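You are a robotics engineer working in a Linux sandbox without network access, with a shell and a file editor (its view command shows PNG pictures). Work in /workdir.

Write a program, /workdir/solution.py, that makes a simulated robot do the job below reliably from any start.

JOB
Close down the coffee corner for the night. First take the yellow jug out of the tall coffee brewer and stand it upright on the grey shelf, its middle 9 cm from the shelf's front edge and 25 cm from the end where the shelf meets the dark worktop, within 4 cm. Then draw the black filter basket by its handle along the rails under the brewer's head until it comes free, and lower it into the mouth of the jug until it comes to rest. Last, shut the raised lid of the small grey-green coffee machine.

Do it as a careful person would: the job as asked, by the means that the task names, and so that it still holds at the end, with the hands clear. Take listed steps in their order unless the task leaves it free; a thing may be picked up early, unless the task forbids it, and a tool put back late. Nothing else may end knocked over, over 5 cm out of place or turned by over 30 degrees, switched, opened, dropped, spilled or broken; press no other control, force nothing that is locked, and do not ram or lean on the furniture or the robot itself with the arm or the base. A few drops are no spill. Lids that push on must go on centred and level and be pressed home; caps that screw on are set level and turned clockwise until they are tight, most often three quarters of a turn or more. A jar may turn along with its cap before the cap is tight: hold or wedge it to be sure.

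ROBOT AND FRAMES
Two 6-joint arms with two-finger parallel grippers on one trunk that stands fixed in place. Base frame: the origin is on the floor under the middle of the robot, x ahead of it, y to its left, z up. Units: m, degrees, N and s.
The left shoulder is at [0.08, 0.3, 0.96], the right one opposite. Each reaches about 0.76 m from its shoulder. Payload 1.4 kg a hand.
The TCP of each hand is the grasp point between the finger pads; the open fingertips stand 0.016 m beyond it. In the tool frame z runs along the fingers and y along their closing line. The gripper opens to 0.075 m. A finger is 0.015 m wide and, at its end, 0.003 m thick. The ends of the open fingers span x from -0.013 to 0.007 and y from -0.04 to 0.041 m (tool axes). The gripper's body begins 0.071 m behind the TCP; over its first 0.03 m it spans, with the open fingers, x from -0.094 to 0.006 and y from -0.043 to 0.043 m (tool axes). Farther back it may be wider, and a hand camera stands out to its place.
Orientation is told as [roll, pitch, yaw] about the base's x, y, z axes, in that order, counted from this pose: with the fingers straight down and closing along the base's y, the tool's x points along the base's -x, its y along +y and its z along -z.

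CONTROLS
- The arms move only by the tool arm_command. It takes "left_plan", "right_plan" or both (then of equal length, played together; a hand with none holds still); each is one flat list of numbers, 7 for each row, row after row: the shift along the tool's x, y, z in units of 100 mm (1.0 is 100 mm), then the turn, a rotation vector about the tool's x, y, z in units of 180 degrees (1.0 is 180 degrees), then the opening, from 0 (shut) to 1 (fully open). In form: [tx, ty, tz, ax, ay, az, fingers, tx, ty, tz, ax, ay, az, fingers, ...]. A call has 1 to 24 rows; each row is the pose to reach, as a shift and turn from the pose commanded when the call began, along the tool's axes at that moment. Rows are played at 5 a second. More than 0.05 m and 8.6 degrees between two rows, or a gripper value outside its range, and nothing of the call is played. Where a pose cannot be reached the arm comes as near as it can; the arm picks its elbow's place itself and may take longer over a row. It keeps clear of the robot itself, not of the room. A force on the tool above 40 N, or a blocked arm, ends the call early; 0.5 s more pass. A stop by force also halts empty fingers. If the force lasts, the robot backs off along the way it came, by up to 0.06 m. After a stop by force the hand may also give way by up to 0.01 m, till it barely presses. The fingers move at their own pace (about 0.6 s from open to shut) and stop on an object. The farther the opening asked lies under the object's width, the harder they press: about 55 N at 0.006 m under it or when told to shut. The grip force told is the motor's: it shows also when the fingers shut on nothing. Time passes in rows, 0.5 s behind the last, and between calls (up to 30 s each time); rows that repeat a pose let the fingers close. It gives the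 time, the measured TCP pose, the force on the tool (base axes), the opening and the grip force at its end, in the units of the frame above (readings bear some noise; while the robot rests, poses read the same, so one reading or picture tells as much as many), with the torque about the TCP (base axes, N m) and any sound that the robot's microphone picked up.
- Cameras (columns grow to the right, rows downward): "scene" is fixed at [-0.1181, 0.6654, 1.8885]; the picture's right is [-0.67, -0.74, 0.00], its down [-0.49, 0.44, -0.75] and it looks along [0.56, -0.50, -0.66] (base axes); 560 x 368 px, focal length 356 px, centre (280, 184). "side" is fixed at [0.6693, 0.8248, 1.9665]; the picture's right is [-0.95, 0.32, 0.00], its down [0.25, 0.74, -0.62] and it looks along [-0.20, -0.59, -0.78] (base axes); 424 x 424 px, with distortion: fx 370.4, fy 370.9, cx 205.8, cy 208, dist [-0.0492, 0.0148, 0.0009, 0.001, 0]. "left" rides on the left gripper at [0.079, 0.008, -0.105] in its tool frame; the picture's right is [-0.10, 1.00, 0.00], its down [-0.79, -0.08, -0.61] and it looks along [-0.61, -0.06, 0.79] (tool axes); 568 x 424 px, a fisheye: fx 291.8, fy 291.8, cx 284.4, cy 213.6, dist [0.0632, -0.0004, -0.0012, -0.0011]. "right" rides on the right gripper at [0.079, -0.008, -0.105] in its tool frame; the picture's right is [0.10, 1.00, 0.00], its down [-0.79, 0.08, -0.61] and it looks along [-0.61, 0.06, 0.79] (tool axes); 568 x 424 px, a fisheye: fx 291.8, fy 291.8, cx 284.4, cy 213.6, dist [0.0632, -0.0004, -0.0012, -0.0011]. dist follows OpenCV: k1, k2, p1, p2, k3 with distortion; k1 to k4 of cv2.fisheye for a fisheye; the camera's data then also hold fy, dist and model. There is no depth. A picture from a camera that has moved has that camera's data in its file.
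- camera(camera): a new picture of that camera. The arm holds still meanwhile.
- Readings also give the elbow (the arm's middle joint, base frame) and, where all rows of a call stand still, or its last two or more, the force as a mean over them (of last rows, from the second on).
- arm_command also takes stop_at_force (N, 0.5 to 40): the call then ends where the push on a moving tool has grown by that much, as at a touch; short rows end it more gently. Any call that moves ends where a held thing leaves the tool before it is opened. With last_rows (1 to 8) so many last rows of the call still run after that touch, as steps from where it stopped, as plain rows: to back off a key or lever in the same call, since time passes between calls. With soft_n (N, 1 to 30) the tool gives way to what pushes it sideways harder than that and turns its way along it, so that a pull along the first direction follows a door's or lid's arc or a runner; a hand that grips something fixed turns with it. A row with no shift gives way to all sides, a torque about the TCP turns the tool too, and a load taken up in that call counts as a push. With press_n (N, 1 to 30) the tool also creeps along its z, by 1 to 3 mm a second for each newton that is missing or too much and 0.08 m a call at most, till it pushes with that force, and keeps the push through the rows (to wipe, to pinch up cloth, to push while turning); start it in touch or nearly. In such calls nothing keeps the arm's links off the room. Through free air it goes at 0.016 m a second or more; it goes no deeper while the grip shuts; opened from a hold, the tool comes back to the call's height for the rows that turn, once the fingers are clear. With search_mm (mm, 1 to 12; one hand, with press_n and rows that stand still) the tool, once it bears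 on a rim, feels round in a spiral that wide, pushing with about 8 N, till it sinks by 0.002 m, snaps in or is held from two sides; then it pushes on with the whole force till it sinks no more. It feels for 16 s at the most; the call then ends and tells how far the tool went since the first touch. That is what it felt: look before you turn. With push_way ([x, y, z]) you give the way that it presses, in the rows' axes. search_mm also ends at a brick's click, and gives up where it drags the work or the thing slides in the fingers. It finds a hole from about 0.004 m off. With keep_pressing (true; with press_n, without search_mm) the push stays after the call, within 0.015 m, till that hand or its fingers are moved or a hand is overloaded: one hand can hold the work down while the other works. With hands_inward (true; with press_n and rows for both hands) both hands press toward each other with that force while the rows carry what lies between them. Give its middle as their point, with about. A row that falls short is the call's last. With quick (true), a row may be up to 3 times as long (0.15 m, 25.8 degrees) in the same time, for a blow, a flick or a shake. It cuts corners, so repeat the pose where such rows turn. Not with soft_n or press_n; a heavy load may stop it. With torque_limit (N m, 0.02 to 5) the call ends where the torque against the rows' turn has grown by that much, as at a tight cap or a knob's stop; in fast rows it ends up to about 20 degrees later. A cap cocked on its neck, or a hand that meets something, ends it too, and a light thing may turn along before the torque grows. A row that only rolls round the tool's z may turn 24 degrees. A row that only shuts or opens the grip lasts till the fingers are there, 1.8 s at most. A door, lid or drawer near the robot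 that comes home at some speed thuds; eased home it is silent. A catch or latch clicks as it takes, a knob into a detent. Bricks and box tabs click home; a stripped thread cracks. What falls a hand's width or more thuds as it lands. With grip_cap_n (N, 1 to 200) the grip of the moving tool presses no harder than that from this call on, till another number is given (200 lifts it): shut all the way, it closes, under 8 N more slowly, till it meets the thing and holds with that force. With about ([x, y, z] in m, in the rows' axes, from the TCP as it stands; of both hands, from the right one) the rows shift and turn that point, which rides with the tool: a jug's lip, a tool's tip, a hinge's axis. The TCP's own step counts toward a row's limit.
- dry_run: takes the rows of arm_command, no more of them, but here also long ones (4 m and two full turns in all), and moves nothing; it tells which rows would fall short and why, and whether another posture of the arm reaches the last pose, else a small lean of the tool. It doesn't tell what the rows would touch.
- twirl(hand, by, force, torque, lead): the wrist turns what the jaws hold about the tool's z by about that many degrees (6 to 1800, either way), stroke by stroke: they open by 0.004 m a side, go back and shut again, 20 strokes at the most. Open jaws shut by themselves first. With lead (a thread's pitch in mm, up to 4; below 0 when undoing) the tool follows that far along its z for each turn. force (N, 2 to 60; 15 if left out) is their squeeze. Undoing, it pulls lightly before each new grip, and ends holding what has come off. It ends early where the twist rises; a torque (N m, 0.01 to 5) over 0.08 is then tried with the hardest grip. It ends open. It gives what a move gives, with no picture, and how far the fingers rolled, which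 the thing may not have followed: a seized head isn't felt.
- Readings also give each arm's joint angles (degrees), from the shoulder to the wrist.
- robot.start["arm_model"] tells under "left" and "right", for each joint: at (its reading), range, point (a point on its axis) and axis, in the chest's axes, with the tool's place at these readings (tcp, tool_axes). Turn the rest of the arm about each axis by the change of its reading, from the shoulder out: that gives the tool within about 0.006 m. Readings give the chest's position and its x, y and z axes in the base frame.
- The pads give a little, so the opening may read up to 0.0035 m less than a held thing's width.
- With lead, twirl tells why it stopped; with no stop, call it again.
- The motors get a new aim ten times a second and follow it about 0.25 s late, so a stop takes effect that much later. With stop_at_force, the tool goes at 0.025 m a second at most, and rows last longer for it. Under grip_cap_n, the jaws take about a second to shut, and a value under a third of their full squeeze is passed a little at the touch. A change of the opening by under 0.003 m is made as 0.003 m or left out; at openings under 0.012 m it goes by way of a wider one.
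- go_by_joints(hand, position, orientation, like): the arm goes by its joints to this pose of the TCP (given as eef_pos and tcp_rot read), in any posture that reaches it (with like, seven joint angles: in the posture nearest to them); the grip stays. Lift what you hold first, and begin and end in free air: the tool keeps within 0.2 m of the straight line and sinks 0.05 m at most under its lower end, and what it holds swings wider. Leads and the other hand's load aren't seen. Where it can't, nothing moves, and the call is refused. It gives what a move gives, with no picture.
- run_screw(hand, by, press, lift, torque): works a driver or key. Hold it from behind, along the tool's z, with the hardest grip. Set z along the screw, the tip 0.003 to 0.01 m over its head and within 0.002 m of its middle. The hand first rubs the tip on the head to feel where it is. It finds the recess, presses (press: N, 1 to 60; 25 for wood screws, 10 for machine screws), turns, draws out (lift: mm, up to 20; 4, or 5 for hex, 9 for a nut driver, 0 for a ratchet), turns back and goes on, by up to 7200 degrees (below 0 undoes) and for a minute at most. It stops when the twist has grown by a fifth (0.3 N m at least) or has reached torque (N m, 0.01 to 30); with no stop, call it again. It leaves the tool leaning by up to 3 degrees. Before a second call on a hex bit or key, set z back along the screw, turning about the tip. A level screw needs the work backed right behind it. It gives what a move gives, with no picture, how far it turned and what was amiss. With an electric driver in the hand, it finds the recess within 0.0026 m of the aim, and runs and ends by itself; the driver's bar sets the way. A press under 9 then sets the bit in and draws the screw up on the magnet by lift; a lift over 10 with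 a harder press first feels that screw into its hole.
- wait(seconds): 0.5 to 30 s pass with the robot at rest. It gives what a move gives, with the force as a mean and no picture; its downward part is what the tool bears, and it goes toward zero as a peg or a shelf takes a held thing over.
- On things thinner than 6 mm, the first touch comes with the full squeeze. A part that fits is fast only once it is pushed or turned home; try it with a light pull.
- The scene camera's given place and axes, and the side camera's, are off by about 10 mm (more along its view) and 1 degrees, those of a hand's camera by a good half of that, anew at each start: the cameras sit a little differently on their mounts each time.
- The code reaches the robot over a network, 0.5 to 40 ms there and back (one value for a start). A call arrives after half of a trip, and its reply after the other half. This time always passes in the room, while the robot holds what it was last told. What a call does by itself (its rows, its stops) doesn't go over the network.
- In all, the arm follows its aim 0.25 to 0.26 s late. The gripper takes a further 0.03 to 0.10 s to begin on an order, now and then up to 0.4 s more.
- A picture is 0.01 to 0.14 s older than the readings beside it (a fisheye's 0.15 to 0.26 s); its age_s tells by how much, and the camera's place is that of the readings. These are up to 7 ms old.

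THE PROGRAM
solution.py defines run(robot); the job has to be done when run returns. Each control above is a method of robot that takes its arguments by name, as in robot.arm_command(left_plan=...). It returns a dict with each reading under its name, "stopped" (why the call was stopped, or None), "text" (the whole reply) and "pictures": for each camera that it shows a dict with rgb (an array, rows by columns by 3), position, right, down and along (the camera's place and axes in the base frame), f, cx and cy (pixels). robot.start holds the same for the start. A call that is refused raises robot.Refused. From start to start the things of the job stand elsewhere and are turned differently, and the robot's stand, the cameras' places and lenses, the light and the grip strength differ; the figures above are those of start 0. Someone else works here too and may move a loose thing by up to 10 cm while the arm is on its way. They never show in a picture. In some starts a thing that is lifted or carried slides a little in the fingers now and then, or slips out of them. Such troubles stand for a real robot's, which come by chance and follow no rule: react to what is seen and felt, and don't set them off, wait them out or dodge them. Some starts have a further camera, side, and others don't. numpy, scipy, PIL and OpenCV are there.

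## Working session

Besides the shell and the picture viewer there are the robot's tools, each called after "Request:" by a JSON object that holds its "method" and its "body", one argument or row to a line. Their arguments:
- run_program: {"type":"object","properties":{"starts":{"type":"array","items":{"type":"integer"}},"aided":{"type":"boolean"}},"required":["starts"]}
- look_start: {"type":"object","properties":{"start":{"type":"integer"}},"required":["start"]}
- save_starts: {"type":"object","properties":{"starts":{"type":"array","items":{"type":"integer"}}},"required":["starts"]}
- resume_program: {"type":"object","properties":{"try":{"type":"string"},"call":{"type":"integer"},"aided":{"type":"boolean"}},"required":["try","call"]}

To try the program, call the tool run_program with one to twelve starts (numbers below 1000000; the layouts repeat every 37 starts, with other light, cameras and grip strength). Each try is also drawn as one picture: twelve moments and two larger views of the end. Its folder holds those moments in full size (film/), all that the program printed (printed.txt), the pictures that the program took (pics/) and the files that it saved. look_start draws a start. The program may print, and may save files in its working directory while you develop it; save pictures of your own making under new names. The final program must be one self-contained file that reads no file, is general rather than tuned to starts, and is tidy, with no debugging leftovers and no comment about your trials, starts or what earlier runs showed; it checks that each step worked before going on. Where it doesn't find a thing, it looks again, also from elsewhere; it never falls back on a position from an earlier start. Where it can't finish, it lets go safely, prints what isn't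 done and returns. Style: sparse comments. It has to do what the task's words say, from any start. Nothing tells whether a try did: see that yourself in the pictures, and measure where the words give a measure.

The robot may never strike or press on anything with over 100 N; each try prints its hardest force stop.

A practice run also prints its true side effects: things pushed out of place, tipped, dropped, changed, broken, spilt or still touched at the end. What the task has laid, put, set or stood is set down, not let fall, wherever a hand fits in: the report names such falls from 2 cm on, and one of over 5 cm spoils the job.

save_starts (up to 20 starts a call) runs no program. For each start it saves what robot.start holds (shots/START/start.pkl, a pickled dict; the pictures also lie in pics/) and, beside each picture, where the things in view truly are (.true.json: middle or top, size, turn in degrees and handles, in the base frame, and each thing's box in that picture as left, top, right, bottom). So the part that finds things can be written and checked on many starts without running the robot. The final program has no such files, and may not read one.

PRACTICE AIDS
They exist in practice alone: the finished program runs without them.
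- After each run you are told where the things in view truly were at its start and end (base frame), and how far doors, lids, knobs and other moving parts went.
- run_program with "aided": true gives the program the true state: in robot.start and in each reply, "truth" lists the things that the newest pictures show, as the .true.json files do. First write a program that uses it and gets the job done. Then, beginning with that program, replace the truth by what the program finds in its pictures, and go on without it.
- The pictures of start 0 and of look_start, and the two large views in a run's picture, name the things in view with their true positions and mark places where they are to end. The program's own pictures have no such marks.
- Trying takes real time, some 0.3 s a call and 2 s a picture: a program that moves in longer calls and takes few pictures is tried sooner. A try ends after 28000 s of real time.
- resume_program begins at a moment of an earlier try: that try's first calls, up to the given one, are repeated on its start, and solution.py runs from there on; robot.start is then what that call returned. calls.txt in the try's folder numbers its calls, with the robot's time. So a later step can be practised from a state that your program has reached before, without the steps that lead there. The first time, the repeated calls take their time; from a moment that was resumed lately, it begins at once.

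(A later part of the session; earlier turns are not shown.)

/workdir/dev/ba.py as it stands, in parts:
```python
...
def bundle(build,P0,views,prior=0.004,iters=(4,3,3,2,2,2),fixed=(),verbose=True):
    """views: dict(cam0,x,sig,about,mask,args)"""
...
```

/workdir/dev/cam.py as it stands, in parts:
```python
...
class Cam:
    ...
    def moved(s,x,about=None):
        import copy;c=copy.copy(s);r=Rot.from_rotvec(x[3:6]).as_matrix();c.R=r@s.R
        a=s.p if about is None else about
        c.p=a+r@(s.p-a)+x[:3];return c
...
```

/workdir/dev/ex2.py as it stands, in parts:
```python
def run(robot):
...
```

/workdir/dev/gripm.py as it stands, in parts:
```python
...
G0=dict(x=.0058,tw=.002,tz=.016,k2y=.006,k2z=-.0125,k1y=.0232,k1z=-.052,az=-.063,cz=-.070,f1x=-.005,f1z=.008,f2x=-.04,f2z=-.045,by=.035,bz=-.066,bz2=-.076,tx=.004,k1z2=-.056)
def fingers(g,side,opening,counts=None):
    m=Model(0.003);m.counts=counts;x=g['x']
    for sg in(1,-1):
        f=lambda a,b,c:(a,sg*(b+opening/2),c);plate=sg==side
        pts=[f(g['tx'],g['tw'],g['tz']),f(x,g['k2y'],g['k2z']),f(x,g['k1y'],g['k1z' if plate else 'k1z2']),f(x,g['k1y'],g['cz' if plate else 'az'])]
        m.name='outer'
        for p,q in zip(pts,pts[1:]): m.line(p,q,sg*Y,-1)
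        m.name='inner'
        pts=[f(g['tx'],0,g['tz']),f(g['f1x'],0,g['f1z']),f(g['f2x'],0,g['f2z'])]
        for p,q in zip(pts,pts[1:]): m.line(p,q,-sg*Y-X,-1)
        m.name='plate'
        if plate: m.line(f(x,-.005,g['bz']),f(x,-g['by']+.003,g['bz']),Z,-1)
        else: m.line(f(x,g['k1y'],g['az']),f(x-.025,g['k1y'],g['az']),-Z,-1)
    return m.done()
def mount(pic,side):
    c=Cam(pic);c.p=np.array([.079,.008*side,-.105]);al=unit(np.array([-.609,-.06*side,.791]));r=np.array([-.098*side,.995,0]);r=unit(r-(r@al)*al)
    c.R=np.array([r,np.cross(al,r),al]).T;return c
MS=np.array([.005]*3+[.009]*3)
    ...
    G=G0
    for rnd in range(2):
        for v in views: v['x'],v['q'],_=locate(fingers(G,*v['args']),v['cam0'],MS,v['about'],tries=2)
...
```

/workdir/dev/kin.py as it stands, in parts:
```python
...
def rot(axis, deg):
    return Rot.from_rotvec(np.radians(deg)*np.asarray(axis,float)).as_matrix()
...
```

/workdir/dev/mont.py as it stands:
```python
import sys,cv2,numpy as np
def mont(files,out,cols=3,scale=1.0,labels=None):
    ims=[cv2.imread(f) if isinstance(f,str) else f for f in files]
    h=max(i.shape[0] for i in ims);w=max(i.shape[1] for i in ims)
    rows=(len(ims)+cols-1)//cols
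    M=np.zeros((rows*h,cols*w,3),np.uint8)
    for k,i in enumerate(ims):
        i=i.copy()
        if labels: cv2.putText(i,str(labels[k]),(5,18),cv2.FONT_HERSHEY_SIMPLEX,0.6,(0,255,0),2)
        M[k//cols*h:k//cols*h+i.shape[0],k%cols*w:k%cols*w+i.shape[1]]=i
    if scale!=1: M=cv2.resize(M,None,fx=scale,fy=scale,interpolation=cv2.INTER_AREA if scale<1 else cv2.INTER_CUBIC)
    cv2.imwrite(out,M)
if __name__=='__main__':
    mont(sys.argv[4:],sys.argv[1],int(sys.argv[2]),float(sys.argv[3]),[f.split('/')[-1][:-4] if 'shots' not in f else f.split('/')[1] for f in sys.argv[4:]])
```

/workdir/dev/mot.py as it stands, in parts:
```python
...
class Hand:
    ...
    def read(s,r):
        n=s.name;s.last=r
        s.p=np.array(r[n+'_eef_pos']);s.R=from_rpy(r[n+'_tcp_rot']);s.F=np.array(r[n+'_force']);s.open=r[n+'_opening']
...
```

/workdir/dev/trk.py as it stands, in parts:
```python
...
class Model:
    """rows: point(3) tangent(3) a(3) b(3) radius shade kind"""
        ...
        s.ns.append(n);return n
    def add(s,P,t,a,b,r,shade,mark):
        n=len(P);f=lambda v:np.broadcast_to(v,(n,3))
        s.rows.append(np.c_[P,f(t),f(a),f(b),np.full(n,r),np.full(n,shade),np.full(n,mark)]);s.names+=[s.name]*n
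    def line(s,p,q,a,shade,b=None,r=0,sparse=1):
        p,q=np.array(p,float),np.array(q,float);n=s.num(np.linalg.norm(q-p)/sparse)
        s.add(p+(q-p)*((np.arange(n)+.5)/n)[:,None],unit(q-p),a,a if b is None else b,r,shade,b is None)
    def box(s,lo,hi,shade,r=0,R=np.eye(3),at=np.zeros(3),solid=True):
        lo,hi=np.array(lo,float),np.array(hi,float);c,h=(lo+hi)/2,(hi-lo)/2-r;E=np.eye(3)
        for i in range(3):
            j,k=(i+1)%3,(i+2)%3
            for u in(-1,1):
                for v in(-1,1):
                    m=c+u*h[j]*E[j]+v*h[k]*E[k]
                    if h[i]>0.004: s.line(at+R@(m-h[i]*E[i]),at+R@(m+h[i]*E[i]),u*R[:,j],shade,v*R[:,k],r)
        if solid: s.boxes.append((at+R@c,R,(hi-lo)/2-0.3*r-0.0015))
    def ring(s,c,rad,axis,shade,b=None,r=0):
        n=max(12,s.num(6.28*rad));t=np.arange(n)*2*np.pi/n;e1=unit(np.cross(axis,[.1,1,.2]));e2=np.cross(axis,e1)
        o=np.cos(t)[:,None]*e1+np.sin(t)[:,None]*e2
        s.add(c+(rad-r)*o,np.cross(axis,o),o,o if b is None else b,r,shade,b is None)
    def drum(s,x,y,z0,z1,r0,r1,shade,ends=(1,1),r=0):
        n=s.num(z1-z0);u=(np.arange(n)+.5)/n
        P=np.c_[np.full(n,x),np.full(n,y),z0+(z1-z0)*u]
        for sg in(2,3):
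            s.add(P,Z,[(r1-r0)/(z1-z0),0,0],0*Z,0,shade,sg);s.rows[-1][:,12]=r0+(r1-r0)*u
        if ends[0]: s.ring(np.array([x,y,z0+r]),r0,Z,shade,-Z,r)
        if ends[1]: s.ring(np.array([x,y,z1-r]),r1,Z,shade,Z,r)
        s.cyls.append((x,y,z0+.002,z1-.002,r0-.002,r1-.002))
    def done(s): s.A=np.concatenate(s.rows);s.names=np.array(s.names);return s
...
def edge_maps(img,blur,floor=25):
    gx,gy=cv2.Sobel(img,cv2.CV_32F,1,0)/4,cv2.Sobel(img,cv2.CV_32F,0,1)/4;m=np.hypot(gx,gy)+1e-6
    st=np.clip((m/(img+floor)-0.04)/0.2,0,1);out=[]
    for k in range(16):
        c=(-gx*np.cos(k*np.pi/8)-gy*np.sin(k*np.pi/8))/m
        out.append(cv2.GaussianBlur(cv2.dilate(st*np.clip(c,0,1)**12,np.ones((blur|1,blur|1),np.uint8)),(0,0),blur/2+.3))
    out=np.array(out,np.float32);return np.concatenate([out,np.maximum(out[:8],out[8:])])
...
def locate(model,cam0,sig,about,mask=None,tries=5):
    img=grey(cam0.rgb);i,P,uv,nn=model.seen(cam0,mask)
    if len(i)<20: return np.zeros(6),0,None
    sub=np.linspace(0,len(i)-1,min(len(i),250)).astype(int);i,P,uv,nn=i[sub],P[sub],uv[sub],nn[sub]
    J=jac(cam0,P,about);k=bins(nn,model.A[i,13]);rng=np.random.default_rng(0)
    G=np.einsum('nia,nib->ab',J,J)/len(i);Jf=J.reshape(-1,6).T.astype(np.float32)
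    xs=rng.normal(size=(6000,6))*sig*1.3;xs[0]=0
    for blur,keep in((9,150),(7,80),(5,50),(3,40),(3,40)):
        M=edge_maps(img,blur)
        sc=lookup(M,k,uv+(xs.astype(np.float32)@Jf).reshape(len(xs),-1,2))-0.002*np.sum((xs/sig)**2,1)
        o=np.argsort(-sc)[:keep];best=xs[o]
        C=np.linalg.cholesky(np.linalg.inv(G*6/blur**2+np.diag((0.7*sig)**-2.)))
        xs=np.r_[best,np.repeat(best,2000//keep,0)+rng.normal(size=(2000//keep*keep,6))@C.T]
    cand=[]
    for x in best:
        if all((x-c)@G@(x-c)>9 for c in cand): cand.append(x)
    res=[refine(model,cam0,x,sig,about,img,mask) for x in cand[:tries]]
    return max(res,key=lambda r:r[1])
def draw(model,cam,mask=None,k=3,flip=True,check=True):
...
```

View /workdir/dev/m.png

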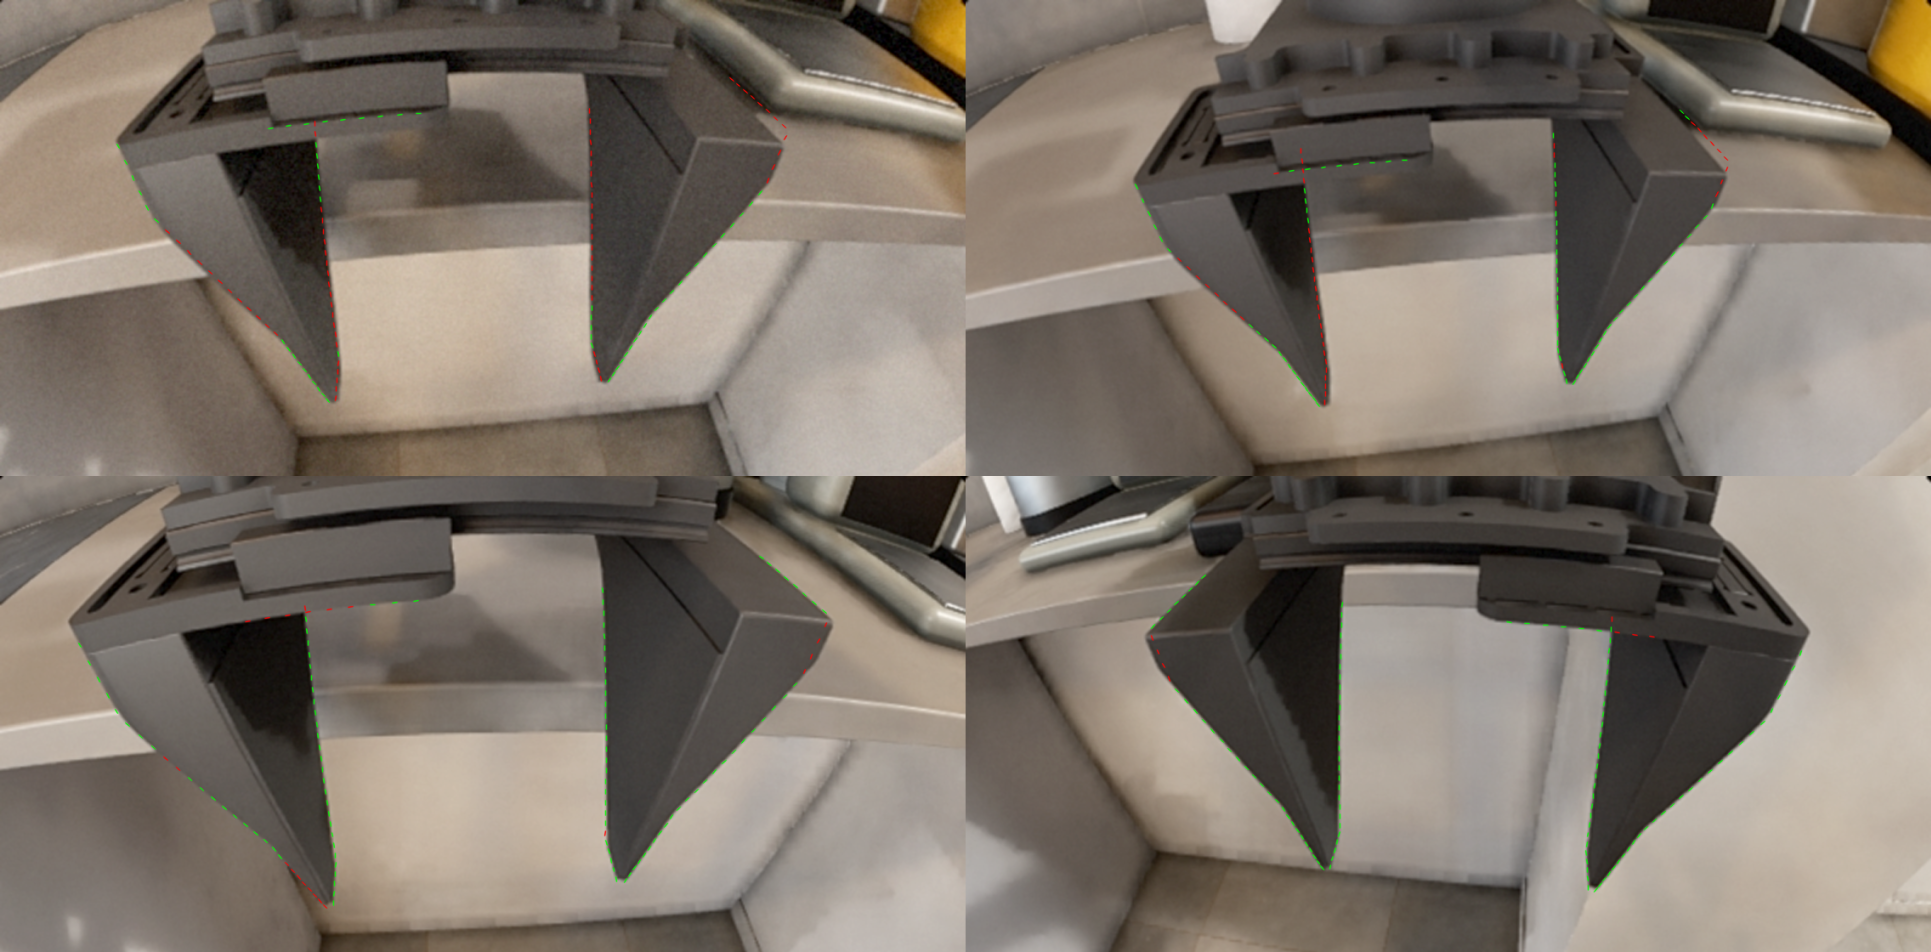

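```bash
cd /workdir/dev; python3 - <<'E'
s=open('gripm.py').read()
s=s.replace(s[s.index('G0=dict'):s.index('def fingers')],"G0=dict(x=.0074,tw=.0016,tz=.016,k2y=.006,k2z=-.0146,k1y=.0212,k1z=-.0516,az=-.0636,cz=-.0679,f1x=-.0089,f1z=.0152,f2x=-.0471,f2z=-.0414,by=.0344,bz=-.0644,tx=.0058,k1z2=-.055,y0=0.0005,k1y2=.0212)\n")
s=s.replace("f=lambda a,b,c:(a,sg*(b+opening/2),c);plate=sg==side","f=lambda a,b,c:(a,sg*(b+opening/2)+g['y0'],c);plate=sg==side;g=dict(g,ky=g['k1y' if plate else 'k1y2'])")
s=s.replace("f(x,g['k1y']","f(x,g['ky']").replace("f(x-.025,g['k1y']","f(x-.025,g['ky']").replace("f(x,-.005,g['bz']),f(x,-g['by']+.003,g['bz'])","f(x,-.016,g['bz']),f(x,-.03,g['bz'])")
s=s.replace("def mount(","""def hand_mask(c,opening):
    mask=np.zeros(c.rgb.shape[:2],np.uint8);parts=[[(x,y,z) for x in(.008,-.09) for y in(-.046,.046) for z in(-.072,-.11)]]
    o=opening/2
    for sg in(1,-1):
        parts.append([(x,sg*(o+y),z) for x,y,z in[(.007,0,.016),(.007,.002,.016),(-.009,0,.016),(-.009,.002,.016),(.007,.0065,-.015),(-.028,0,-.015),(.007,0,-.015)]])
        parts.append([(x,sg*(o+y),z) for x,y,z in[(.007,.0065,-.015),(-.028,0,-.015),(.007,0,-.015),(.007,.022,-.052),(.007,.022,-.07),(.007,0,-.07),(-.06,0,-.06),(-.06,.022,-.07)]])
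    sg=np.sign(c.R[0,0]*-1)
    parts.append([(x,sg*(o+y),z) for x in(.008,-.02) for y in(-.038,.022) for z in(-.064,-.08)])
    for V in parts:
        V=np.array(V);t=np.linspace(0,1,7)[:,None,None,None];Q=(V[:,None]*t+V[None]*(1-t)).reshape(-1,3)
        cv2.fillConvexPoly(mask,cv2.convexHull(c.px(Q).astype(np.int32)),1)
    return cv2.dilate(mask,np.ones((9,9),np.uint8))
def mount(""")
s=s.replace("for rnd in range(2)","for rnd in range(1)").replace("tries=2","tries=4")
open('gripm.py','w').write(s)
E
cat > scn.py <<'E'
from trk import *
ORG=np.array([.44,.67,.9])
S0=dict(wall=.40,side=-.959,tile=.598,tilex=.011,thick=.02,wtx=-.2,wtz=0.,
 px=.028,pw=.097,pz=.028,back=.371,colx=.218,colw=.0976,sx=.034,sw=.099,sz0=.43,sz1=.448,hx=.044,hw=.1,hz=.544,fx=.025,fw=.098,fz0=.449,fz1=.545,
 rx=.049,rw=.1,ri=.07,rz=.404,rt=.005,bx=.1255,br0=.031,br1=.057,bz1=.40,rbr=.012,pbr=.011,
 mx0=.078,mx1=.21,mw=.068,mz0=.16,mz1=.25,cx0=.19,cx1=.255,cw=.072,cz1=.27,tx0=.065,tw=.075,tz=.02,gx0=.0746,gx1=.186,gw=.056,gz=.0216,kx=.188,kw=.051,kz=.032,
 ax=.269,ay=-.408,ar=.075,ar0=.076,az0=.018,az1=.26,az2=.33,az3=.365,ar3=.045,akr=.03,akz=.41,rr=.052,rollx=.325,rolly=-.27,rollz=.255,
 l0=-.005,l1=.14,lw=.066,lt0=-.01,lt1=.012,tlx=.028,tlz=.556,tlx1=.27,tlw=.095,so0=.02,so1=.1,soz0=.06,soz1=.144,ringx=.135,ringr=.036,ringz=.265)
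YB,YP=-.805,-.588
PIV=np.array([.225,YP,.285])
def corner(g,basket=True,lid=60,counts=None,step=0.012):
    class N:pass
    n=N();n.__dict__.update(g);m=Model(step);m.counts=counts
    m.name='tile';m.line((n.wall,n.side,n.tile),(n.wall,1.0,n.tile),Z,-1,sparse=3)
    m.line((n.tilex,n.side,n.tile),(n.wall,n.side,n.tile),Z,-1,sparse=2)
    m.name='tilefront';m.line((n.tilex,n.side,0),(n.tilex,n.side,n.tile),-X,-1,sparse=2)
    m.boxes.append((np.array([.25,n.side-.252,.3]),np.eye(3),np.array([.25,.25,1.5])))
    m.name='worktop';m.line((0,0,n.wtz),(n.wall,0,n.wtz),-Y,-1)
    m.name='worktop2';m.line((n.wtx,0,n.wtz),(0,0,n.wtz),-Y,-1)
    m.name='shelf';m.line((0,n.side,0),(0,0,0),Z,0,sparse=2)
    m.name='shelf2';m.line((0,n.side,-n.thick),(0,0,-n.thick),-Z,0,sparse=2)
    m.name='plate';m.box((n.px,YB-n.pw,0),(n.back,YB+n.pw,n.pz),-1,.004)
    m.name='column';m.box((n.colx,YB-n.colw,n.pz),(n.back,YB+n.colw,n.sz0),1,.003)
    m.name='strip';m.box((n.sx,YB-n.sw,n.sz0),(n.back,YB+n.sw,n.sz1),0,.002)
    m.name='stripf'
    for z,a in((n.sz0,-Z),(n.sz1,Z)): m.line((n.sx,YB-n.sw,z),(n.sx,YB+n.sw,z),a,1)
    m.name='head';m.box((n.hx,YB-n.hw,n.sz1),(n.back,YB+n.hw,n.hz),0,.003)
    m.name='front';m.box((n.fx,YB-n.fw,n.fz0),(n.hx,YB+n.fw,n.fz1),-1,.005)
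    m.name='tanklid';m.box((n.tlx,YB-n.tlw,n.hz),(n.tlx1,YB+n.tlw,n.tlz),-1,.003)
    m.name='rail'
    for sg in(1,-1):
        ys=sorted([YB+sg*n.rw,YB+sg*n.ri]);m.box((n.rx,ys[0],n.rz),(n.colx,ys[1],n.rz+n.rt),0)
        m.line((n.rx,ys[0],n.rz),(n.rx,ys[1],n.rz),-Z,1);m.line((n.rx,YB+sg*n.rw,n.rz),(n.rx,YB+sg*n.rw,n.sz0),sg*Y,1)
    m.name='red';m.ring(np.array([.021,-.867,.492]),n.rbr,X,1)
    if basket: m.name='basket';m.drum(n.bx,YB,.33,n.bz1,n.br0,n.br1,-1,(1,0))
    m.name='socket';m.box((n.so0,n.side,n.soz0),(n.so1,n.side+.009,n.soz1),-1,.002)
    m.name='mhead';m.box((n.mx0,YP-n.mw,n.mz0),(n.mx1,YP+n.mw,n.mz1),1,.012)
    m.name='mcol';m.box((n.cx0,YP-n.cw,0.02),(n.cx1,YP+n.cw,n.cz1),1,.012)
    m.name='tray';m.box((n.tx0,YP-n.tw,0),(.35,YP+n.tw,n.tz),1,.007)
    m.name='grid'
    for sg in(1,-1): m.line((n.gx0,YP+sg*n.gw,n.gz),(n.gx1,YP+sg*n.gw,n.gz),sg*Y,-1)
    m.name='mpanel'
    for sg in(1,-1): m.line((n.kx,YP+sg*n.kw,n.kz),(n.kx,YP+sg*n.kw,n.mz0),sg*Y,-1)
    m.line((n.kx,YP-n.kw,n.kz),(n.kx,YP+n.kw,n.kz),-Z,-1)
    m.name='white';m.ring(np.array([.073,YP,.2]),n.pbr,X,1)
    m.name='lid';m.box((-n.l1,-n.lw,n.lt0),(-n.l0,n.lw,n.lt1),-1,.007,rot(Y,lid),PIV)
    m.name='airpot';m.drum(n.ax,n.ay,n.az0,n.az1,n.ar,n.ar,0,(0,0))
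    m.name='airfoot';m.drum(n.ax,n.ay,0,n.az0,n.ar0,n.ar0,-1,(1,0));m.ring(np.array([n.ax,n.ay,n.az0]),n.ar0,Z,-1);m.rows[-1][:,6:9]=Z;m.rows[-1][:,9:12]=Z
    m.name='airtop';m.drum(n.ax,n.ay,n.az1,n.az2,n.ar0,n.ar0,-1,(0,0));m.ring(np.array([n.ax,n.ay,n.az1]),n.ar0,Z,-1);m.rows[-1][:,6:9]=-Z;m.rows[-1][:,9:12]=-Z
    m.drum(n.ax,n.ay,n.az2,n.az3,n.ar0,n.ar3,-1,(0,0))
    m.name='knob';m.drum(n.ax,n.ay,n.az3,n.akz,n.akr,n.akr,-1,(0,1),.006)
    m.name='roll';m.drum(n.rollx,n.rolly,0,n.rollz,n.rr,n.rr,1)
    m.cyls.append((.125,YB,.028,.218,.1,.1))
    return m.done()
E
cat > data.py <<'E'
import pickle,json,glob,os
from gripm import *
from scn import *
def origin(things):
    t={t['name']:t for t in things}['coffee shelf'];return np.array(t['top'])+[-.11,.37,0]
def start_origin(s):
    return origin([t for f in glob.glob(f'/workdir/shots/{s%37}/pics/*.true.json') for t in json.load(open(f))['things']])
def run_views(run,G):
    s=int(run.split('start')[1]);o=start_origin(s);L=pickle.load(open(f'/workdir/runs/{run}/log.pkl','rb'));M={};out=[]
    for h,sd in(('left',1),('right',-1)):
        d=json.load(open(f'/workdir/runs/{run}/pics/000_{h}.json'));d['rgb']=cv2.imread(f'/workdir/runs/{run}/pics/000_{h}.png')[...,::-1]
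        c=mount(d,sd);x,q,_=locate(fingers(G,sd,.075),c,MS,c.p);M[h]=c.moved(x);print(run,h,q)
    for k,r in enumerate(L):
        h=r['cam']
        if h not in M or 'hands' not in r: continue
        c=Cam(r['pictures'][h]);n=mount(r['pictures'][h],1 if h=='left' else -1)
        R=c.R@n.R.T;p=c.p-R@n.p-o
        c.p=p+R@M[h].p;c.R=R@M[h].R
        out.append(dict(cam0=c,about=p,sig=np.array([.007]*3+[.03]*3),mask=hand_mask(M[h],r['hands'][h][h+'_opening']),tag=(run,k,h),R=R,q7=r['hands'][h][h+'_joint angles'],F=r['hands'][h][h+'_force'],o=o))
    return out
E
cat > fit1.py <<'E'
from data import *
from mont import mont
np.set_printoptions(precision=1,suppress=True,linewidth=200)
views=run_views('005_start9',G0)+run_views('005_start12',G0)
m=corner(S0)
for v in views:
    v['x'],v['q'],_=locate(m,v['cam0'],v['sig'],v['about'],v['mask'])
    print(v['tag'],round(v['q'],2),v['x']*[1e3,1e3,1e3,57.3,57.3,57.3])
pickle.dump(views,open('v1.pkl','wb'))
mont([draw(m,v['cam0'].moved(v['x'],v['about']),v['mask'],k=2) for v in [views[i] for i in(0,4,12,17)]],'m.png',2,.85)
E
(python3 gripm.py > g.log &) ; time python3 fit1.py; sleep 20; cat g.log
```

```text
005_start9 left 0.7333036773404489
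005_start9 right 0.8808205990660554
005_start12 left 0.7932283957447398
005_start12 right 0.8284891060089715
('005_start9', 0, 'left') 0.52 [-7.9 -4.2 -1.5 -2.1 -0.6  0.3]
('005_start9', 1, 'left') 0.56 [-8.2 -5.7  2.  -1.8 -1.9 -0.1]
('005_start9', 2, 'left') 0.6 [-4.2 -2.9  0.3 -2.  -2.6 -0.5]
('005_start9', 3, 'left') 0.45 [-6.8 -0.5  2.6 -1.7 -1.5  0.7]
('005_start9', 4, 'left') 0.46 [-8.4 -4.   1.6 -2.1 -1.5  0.9]
('005_start9', 5, 'left') 0.44 [-13.   -2.5  -5.7  -2.   -0.3  -0.3]
('005_start9', 6, 'left') 0.41 [-11.8  -5.9   0.   -1.5   0.5  -0.9]
('005_start9', 7, 'left') 0.48 [-9.  -7.8  3.5 -1.8 -0.4 -0.5]
('005_start9', 8, 'left') 0.46 [-8.2 -6.   3.6 -0.8 -0.8 -1.6]
('005_start9', 9, 'left') 0.42 [-8.6  0.6  4.3 -0.4 -0.2 -1.4]
('005_start9', 10, 'left') 0.45 [-5.3 -1.9 -0.8 -1.5 -0.5 -1.1]
('005_start9', 11, 'left') 0.4 [-9.  -8.7 -1.5 -2.1 -0.6 -0.9]
('005_start9', 12, 'left') 0.47 [-7.6 -6.3  2.1 -2.4 -0.4  0.2]
('005_start9', 13, 'right') 0.48 [-2.4 -3.1 -3.5 -0.1  1.6  1.5]
('005_start9', 14, 'right') 0.49 [-1.4 -1.3 -2.7 -0.4  0.5  1.2]
('005_start9', 15, 'right') 0.46 [-5.5 -2.5 -0.9 -0.7  0.7  0.9]
('005_start9', 16, 'right') 0.48 [-2.3  0.6 -4.4 -1.1  0.4  1.2]
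('005_start9', 17, 'right') 0.46 [-1.9  0.6 -5.7 -1.1  0.9  0.4]
('005_start9', 18, 'right') 0.53 [-2.3  1.1 -5.1 -0.7  0.   0.2]
('005_start9', 19, 'right') 0.47 [-2.2  1.4 -5.  -0.8  0.1  0.8]
('005_start9', 20, 'right') 0.52 [-0.8  0.2 -7.5  0.   0.6  0.4]
('005_start9', 21, 'right') 0.42 [-3.4  0.5 -4.3 -0.5  0.1  0.7]
('005_start9', 22, 'right') 0.46 [ -9.9  -2.1 -10.4  -1.6  -0.4   0.7]
('005_start9', 23, 'right') 0.48 [-7.1 -0.2 -7.8 -0.8 -0.7  0.4]
('005_start9', 24, 'right') 0.52 [-3.5 -0.9 -2.2 -0.5  0.3  1.3]
('005_start9', 25, 'right') 0.5 [ 0.  -1.8 -3.1 -0.7  0.5  1.7]
('005_start9', 26, 'right') 0.47 [-1.9 -2.5 -2.7 -0.7  0.5  1.4]
('005_start12', 0, 'left') 0.52 [-8.4 -2.4 -1.2 -1.7 -2.6 -0.2]
('005_start12', 1, 'left') 0.58 [-9.7 -3.7  2.3 -1.9 -2.7 -0.1]
('005_start12', 2, 'left') 0.58 [-5.9 -2.8  2.5 -1.7 -3.  -0. ]
('005_start12', 3, 'left') 0.45 [-8.6 -0.7  6.4 -2.4 -2.2  0.7]
('005_start12', 4, 'left') 0.46 [-13.2  -7.4   4.4  -2.7  -2.2   0.5]
('005_start12', 5, 'left') 0.5 [-11.3  -4.9   6.8  -2.2  -1.   -0.5]
('005_start12', 6, 'left') 0.4 [-12.4  -8.4   2.   -2.3  -1.6  -0.6]
('005_start12', 7, 'left') 0.47 [-8.9 -9.7  4.6 -3.  -1.6  0.2]
('005_start12', 8, 'right') 0.46 [-4.7 -0.7 -2.2  3.6  0.6  0.8]
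('005_start12', 9, 'right') 0.48 [-3.6  3.   2.7  2.8 -1.   1.3]
('005_start12', 10, 'right') 0.45 [-8.1 -0.9  2.4  2.8 -0.   1.3]
('005_start12', 11, 'right') 0.48 [-6.4  4.5 -0.4  2.  -1.1  2.6]
('005_start12', 12, 'right') 0.46 [-7.6  4.4 -0.4  1.   0.3  2.7]
('005_start12', 13, 'right') 0.5 [-11.3   2.6  -1.2   1.1  -0.1   1.9]
('005_start12', 14, 'right') 0.48 [-12.    1.2   2.4   0.7  -1.3   2.6]
('005_start12', 15, 'right') 0.53 [-12.    0.4   2.1   2.1  -0.5   2.1]
('005_start12', 16, 'right') 0.4 [-9.9  1.8  0.7  2.  -0.2  1.9]
('005_start12', 17, 'right') 0.42 [-10.6  -2.6  -0.4   0.5  -0.    2.2]
('005_start12', 18, 'right') 0.49 [-13.1   0.7  -0.7   2.8  -0.4   1.3]
('005_start12', 19, 'right') 0.49 [-5.8  4.5  0.9  3.5 -0.   1. ]
('005_start12', 20, 'right') 0.57 [-7.1  1.3 -1.   3.2  0.6  1.4]
('005_start12', 21, 'right') 0.54 [-7.2  0.6 -0.4  3.   0.6  1.3]
[8.  8.2 7.1 8.2 7.8 8.7 7.5 8.3 7.9 8.4 7.3 8.7 7.5 8.5 7.8 7.8 7.5 7.3 7.3 8.8 7.7 8.5 7.3 8.7 7.9 8.3 7.6 8.2 7.8 8.5 7.4 8.1 7.1 8.4 7.5 8.1 8.4 8.1 7.5 8.4 7.8 7.  7.4 8.1 8.2 8.3 8.1 8.7 7.6
 8.  7.8 8.5 8.3 8.5 8.  8.7 7.4 8.5 7.2 8.5 7.2 8.3 7.5 8.3 7.4 8.4 7.9 7.  7.1 8.5 8.1 8.2 7.4 8.2]
4 q 0.795 step mm 1.7716642855598392
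3 q 0.893 step mm 0.4038873400217074
3 q 0.896 step mm 0.04195824212646174
2 q 0.896 step mm 0.053932282687507944
2 q 0.896 step mm 0.032727075743121226
2 q 0.896 step mm 0.020016522622841766
{'x': 0.0074, 'tw': 0.0016, 'tz': 0.016, 'k2y': 0.0059, 'k2z': -0.0146, 'k1y': 0.021, 'k1z': -0.0515, 'az': -0.0624, 'cz': -0.0683, 'f1x': -0.0088, 'f1z': 0.0155, 'f2x': -0.0473, 'f2z': -0.0416, 'by': 0.0344, 'bz': -0.0643, 'tx': 0.0058, 'k1z2': -0.0545, 'y0': 0.001, 'k1y2': 0.023}
[ 0.2 -0.3  1.6 -0.2  0.1 -0. ] [5.1 3.6 5.8 0.3 0.4 0.2] [ 9.1 12.2 12.9  1.1  1.1  0.3]
[-0.2  0.2  0.5  0.2 -0.  -0.1] [4.4 3.5 5.5 0.3 0.3 0.2] [10.7  7.8 12.3  0.8  0.8  0.6]
[8.9 9.3 8.3 9.3 8.6 9.3 8.5 9.2 8.7 9.4 8.3 9.4 8.4 9.5 9.  9.  8.9 8.3 8.4 9.6 8.7 9.3 8.3 9.6 9.2 9.4 8.6 9.5 8.8 9.5 8.7 9.3 8.1 9.3 8.8 9.3 9.3 9.5 8.6 9.3 9.  8.  8.3 9.3 9.2 9.3 9.2 9.4 8.6
 9.4 8.7 9.4 9.2 9.5 8.9 9.3 8.4 9.4 8.7 9.1 8.1 9.2 8.6 9.5 8.4 9.2 8.9 7.9 8.1 9.4 8.8 9.4 8.2 9.3]
real	0m56.717s
user	0m53.713s
sys	0m1.672s
```

```bash
cd /workdir/dev; python3 - <<'E'
s=open('gripm.py').read()
s=s.replace(s[s.index('G0=dict'):s.index('def fingers')],"G0={'x': 0.0074, 'tw': 0.0016, 'tz': 0.016, 'k2y': 0.0059, 'k2z': -0.0146, 'k1y': 0.021, 'k1z': -0.0515, 'az': -0.0624, 'cz': -0.0683, 'f1x': -0.0088, 'f1z': 0.0155, 'f2x': -0.0473, 'f2z': -0.0416, 'by': 0.0344, 'bz': -0.0643, 'tx': 0.0058, 'k1z2': -0.0545, 'y0': 0.001, 'k1y2': 0.023}\n")
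open('gripm.py','w').write(s)
E
cat > fit2.py <<'E'
from data import *
from mont import mont
from ba import bundle
np.set_printoptions(precision=1,suppress=True,linewidth=200)
views=run_views('005_start9',G0)+run_views('005_start12',G0)
m=corner(S0)
for s in range(0,37,2):
    st=pickle.load(open(f'/workdir/shots/{s}/start.pkl','rb'))
    for n in('scene','side'):
        c=Cam(st['pictures'][n]);c.p=c.p-start_origin(s)
        views.append(dict(cam0=c,about=c.p,sig=np.array([.01]*3+[.015]*3),mask=None,tag=(s,n)))
for v in views: v['x'],v['q'],_=locate(m,v['cam0'],v['sig'],v['about'],v['mask'],tries=3)
S=bundle(corner,S0,views,prior=.006,iters=(8,6,5,4,3,3,2,2,2),fixed=('rollx','rolly','wtx'))
print(S)
pickle.dump((S,views),open('v2.pkl','wb'))
print(np.array([v['q']*10 for v in views]))
N,O,W=[np.concatenate([v['res'][k] for v in views[:49]]) for k in range(3)]
for n in dict.fromkeys(m.names): k=N==n;print(n,k.sum(),round(np.mean(W[k]*np.exp(-.5*(O[k]/.8)**2)),2),end=' | ')
m=corner(S)
mont([draw(m,v['cam0'].moved(v['x'],v['about']),v['mask'],k=2) for v in [views[i] for i in(4,8,13,20)]],'m.png',2,.85)
E
time python3 fit2.py
```

```text
005_start9 left 0.8391710069704732
005_start9 right 0.9600251937511369
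005_start12 left 0.8915342121508618
005_start12 right 0.9337659743223835Traceback (most recent call last):
  File "/workdir/dev/fit2.py", line 13, in <module>
    S=bundle(corner,S0,views,prior=.006,iters=(8,6,5,4,3,3,2,2,2),fixed=('rollx','rolly','wtx'))
  File "/workdir/dev/ba.py", line 10, in bundle
    m=build(th,*a);cache[a]=(m,[build({**th,k:th[k]+1e-4},*a,counts=m.ns) for k in keys])
                                ~~~~~^^^^^^^^^^^^^^^^^^^^^^^^^^^^^^^^^^^^
  File "/workdir/dev/scn.py", line 51, in corner
    m.name='knob';m.drum(n.ax,n.ay,n.az3,n.akz,n.akr,n.akr,-1,(0,1),.006)
                  ~~~~~~^^^^^^^^^^^^^^^^^^^^^^^^^^^^^^^^^^^^^^^^^^^^^^^^^
  File "/workdir/dev/trk.py", line 36, in drum
    if ends[1]: s.ring(np.array([x,y,z1-r]),r1,Z,shade,Z,r)
                ~~~~~~^^^^^^^^^^^^^^^^^^^^^^^^^^^^^^^^^^^^^
  File "/workdir/dev/trk.py", line 27, in ring
    n=max(12,s.num(6.28*rad));t=np.arange(n)*2*np.pi/n;e1=unit(np.cross(axis,[.1,1,.2]));e2=np.cross(axis,e1)
             ~~~~~^^^^^^^^^^
  File "/workdir/dev/trk.py", line 9, in num
    n=max(2,int(round(l/s.step))) if s.counts is None else s.counts[len(s.ns)]
                                                           ~~~~~~~~^^^^^^^^^^^
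IndexError: list index out of range

real	1m6.181s
user	1m47.922s
sys	0m2.389s
```

View /workdir/dev/m.png

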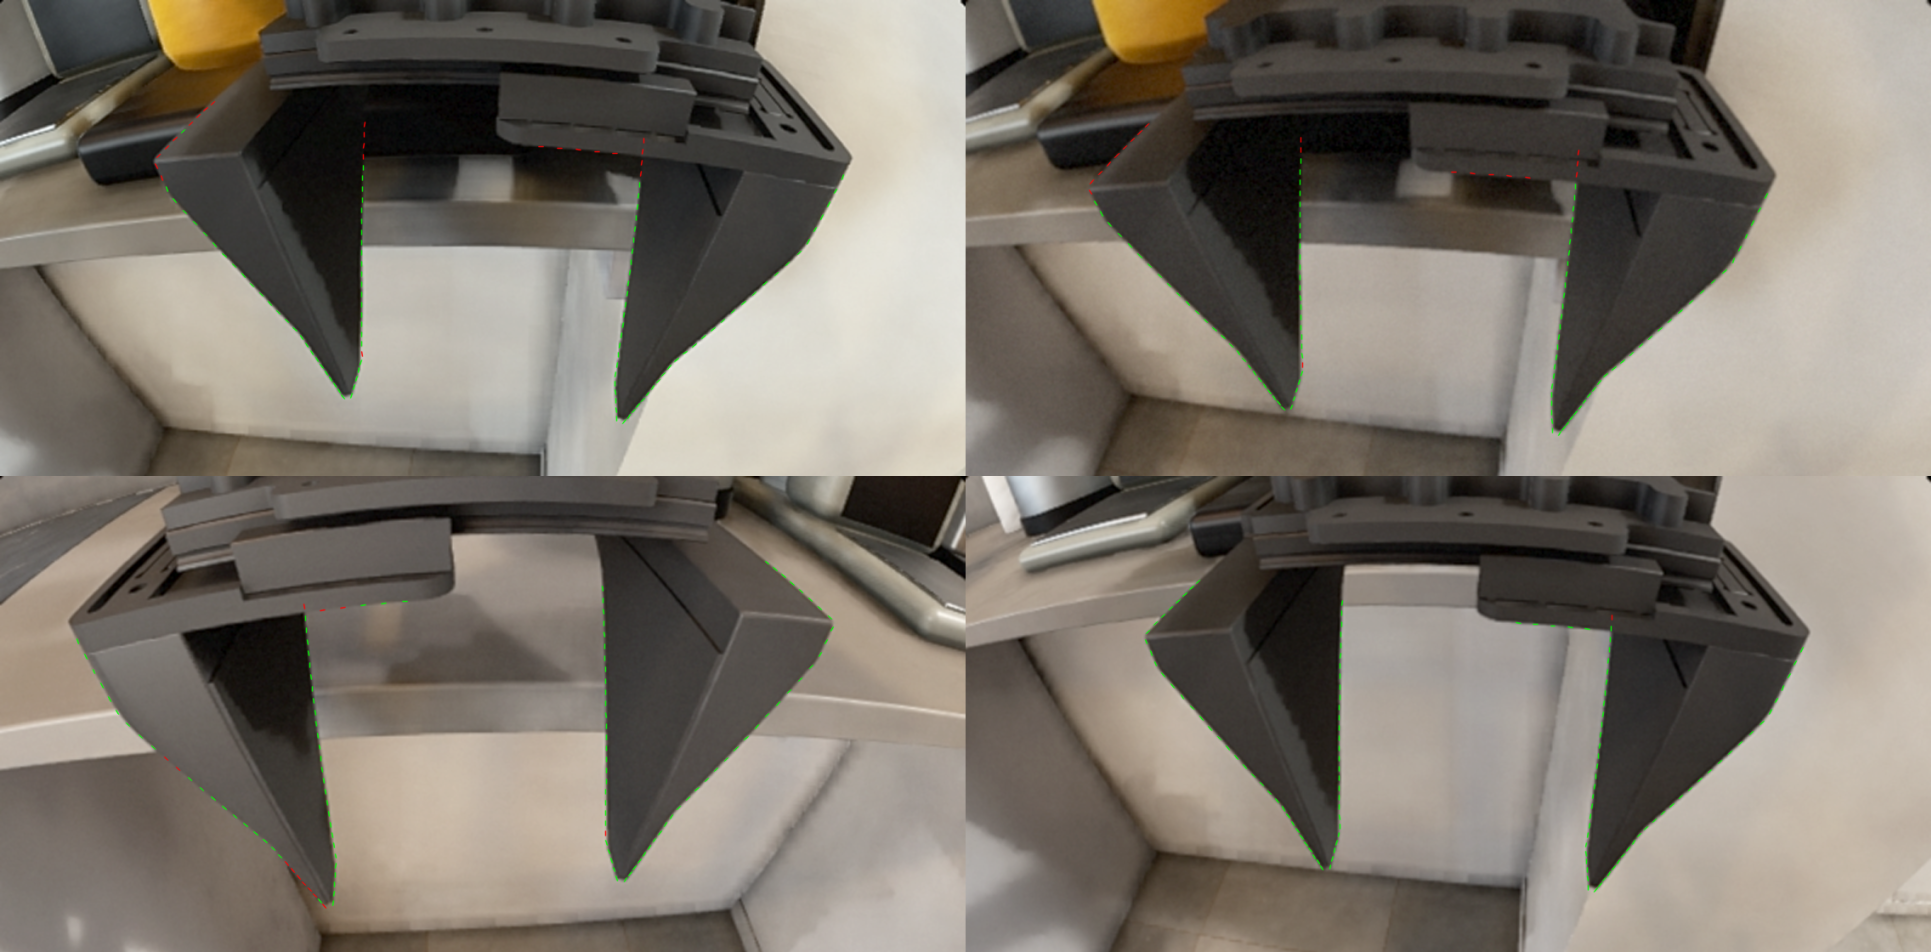

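```bash
cd /workdir/dev; python3 - <<'E'
s=open('trk.py').read()
s=s.replace("if h[i]>0.004: s.line(","if s.flag(h[i]>0.004): s.line(")
s=s.replace("    def add(s,P","    def flag(s,b):\n        b=b if s.counts is None else s.counts[len(s.ns)]\n        s.ns.append(b);return b\n    def add(s,P")
s=s.replace("        M=edge_maps(img,blur)\n","        if blur!=last: M=edge_maps(img,blur);last=blur\n").replace("xs[0]=0\n","xs[0]=0;last=0\n").replace("((9,150),(7,80),(5,50),(3,40),(3,40))","((9,150),(9,100),(5,60),(5,40),(3,40))")
open('trk.py','w').write(s)
E
time python3 fit2.py
```

```text
005_start9 left 0.8391288151927215
005_start9 right 0.9599927404826065
005_start12 left 0.8915497188221981
005_start12 right 0.9335728755338845
8 q 0.454 step mm 11.138873511797033
6 q 0.577 step mm 6.428109868061226
5 q 0.603 step mm 3.325032986392775
4 q 0.616 step mm 2.163793359296523
3 q 0.625 step mm 1.9672804998702962
3 q 0.63 step mm 1.5282503611710851
2 q 0.635 step mm 1.5204246206683065
2 q 0.64 step mm 1.0234459358285317
2 q 0.642 step mm 0.3503832094144183
{'wall': 0.4088, 'side': -0.9614, 'tile': 0.5989, 'tilex': 0.015, 'thick': 0.0172, 'wtx': -0.2, 'wtz': -0.0008, 'px': 0.0276, 'pw': 0.0978, 'pz': 0.0292, 'back': 0.3795, 'colx': 0.2209, 'colw': 0.0984, 'sx': 0.0357, 'sw': 0.0988, 'sz0': 0.4299, 'sz1': 0.4483, 'hx': 0.0491, 'hw': 0.1009, 'hz': 0.5447, 'fx': 0.0297, 'fw': 0.0999, 'fz0': 0.453, 'fz1': 0.5437, 'rx': 0.0502, 'rw': 0.0994, 'ri': 0.0699, 'rz': 0.4033, 'rt': 0.0002, 'bx': 0.129, 'br0': 0.0297, 'br1': 0.0588, 'bz1': 0.3999, 'rbr': 0.011, 'pbr': 0.0116, 'mx0': 0.0816, 'mx1': 0.2118, 'mw': 0.0689, 'mz0': 0.1653, 'mz1': 0.2537, 'cx0': 0.1901, 'cx1': 0.2605, 'cw': 0.0681, 'cz1': 0.2684, 'tx0': 0.0692, 'tw': 0.0744, 'tz': 0.0196, 'gx0': 0.0746, 'gx1': 0.1859, 'gw': 0.0579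, 'gz': 0.0213, 'kx': 0.1899, 'kw': 0.0519, 'kz': 0.0297, 'ax': 0.2749, 'ay': -0.4074, 'ar': 0.0749, 'ar0': 0.0753, 'az0': 0.0237, 'az1': 0.2644, 'az2': 0.3379, 'az3': 0.3677, 'ar3': 0.0459, 'akr': 0.0346, 'akz': 0.4057, 'rr': 0.0514, 'rollx': 0.325, 'rolly': -0.27, 'rollz': 0.2537, 'l0': -0.0163, 'l1': 0.1417, 'lw': 0.0671, 'lt0': -0.0001, 'lt1': 0.0181, 'tlx': 0.0319, 'tlz': 0.5553, 'tlx1': 0.2766, 'tlw': 0.0987, 'so0': 0.0136, 'so1': 0.1194, 'soz0': 0.0548, 'soz1': 0.138, 'ringx': 0.135, 'ringr': 0.036, 'ringz': 0.265}
[7.1 8.3 8.2 6.6 6.6 6.6 6.2 5.8 6.  5.  5.8 6.8 7.  7.5 7.6 7.8 7.1 6.7 7.  5.7 6.9 5.2 6.8 7.4 6.7 7.7 7.5 7.3 7.9 7.9 6.7 6.4 5.8 6.8 7.  7.4 7.5 7.5 7.  6.8 7.1 5.6 7.1 5.4 6.9 7.3 6.5 7.5 7.4
 6.6 5.8 6.5 6.3 5.9 5.2 6.2 6.3 5.6 5.6 6.7 4.7 6.  6.2 6.  5.6 5.8 5.9 5.9 5.7 5.8 5.6 6.6 5.6 6.1 5.4 5.6 5.8 6.7 5.7 5.7 5.4 5.4 5.  6.3 5.  6.  6.1]
tile 788 0.94 | tilefront 323 0.77 | worktop 651 0.92 | worktop2 48 0.0 | shelf 425 0.41 | shelf2 381 0.69 | plate 570 0.57 | column 1165 0.66 | strip 1057 0.57 | stripf 627 0.71 | head 283 0.69 | front 663 0.41 | tanklid 314 0.3 | rail 1065 0.74 | red 109 0.71 | basket 537 0.77 | socket 373 0.43 | mhead 1016 0.54 | mcol 1368 0.5 | tray 1019 0.69 | grid 450 0.76 | mpanel 730 0.9 | white 317 0.83 | lid 1150 0.57 | airpot 854 0.86 | airfoot 1031 0.79 | airtop 836 0.68 | knob 267 0.93 | roll 1316 0.83 | 
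real	1m13.984s
user	2m1.847s
sys	0m2.581s
```

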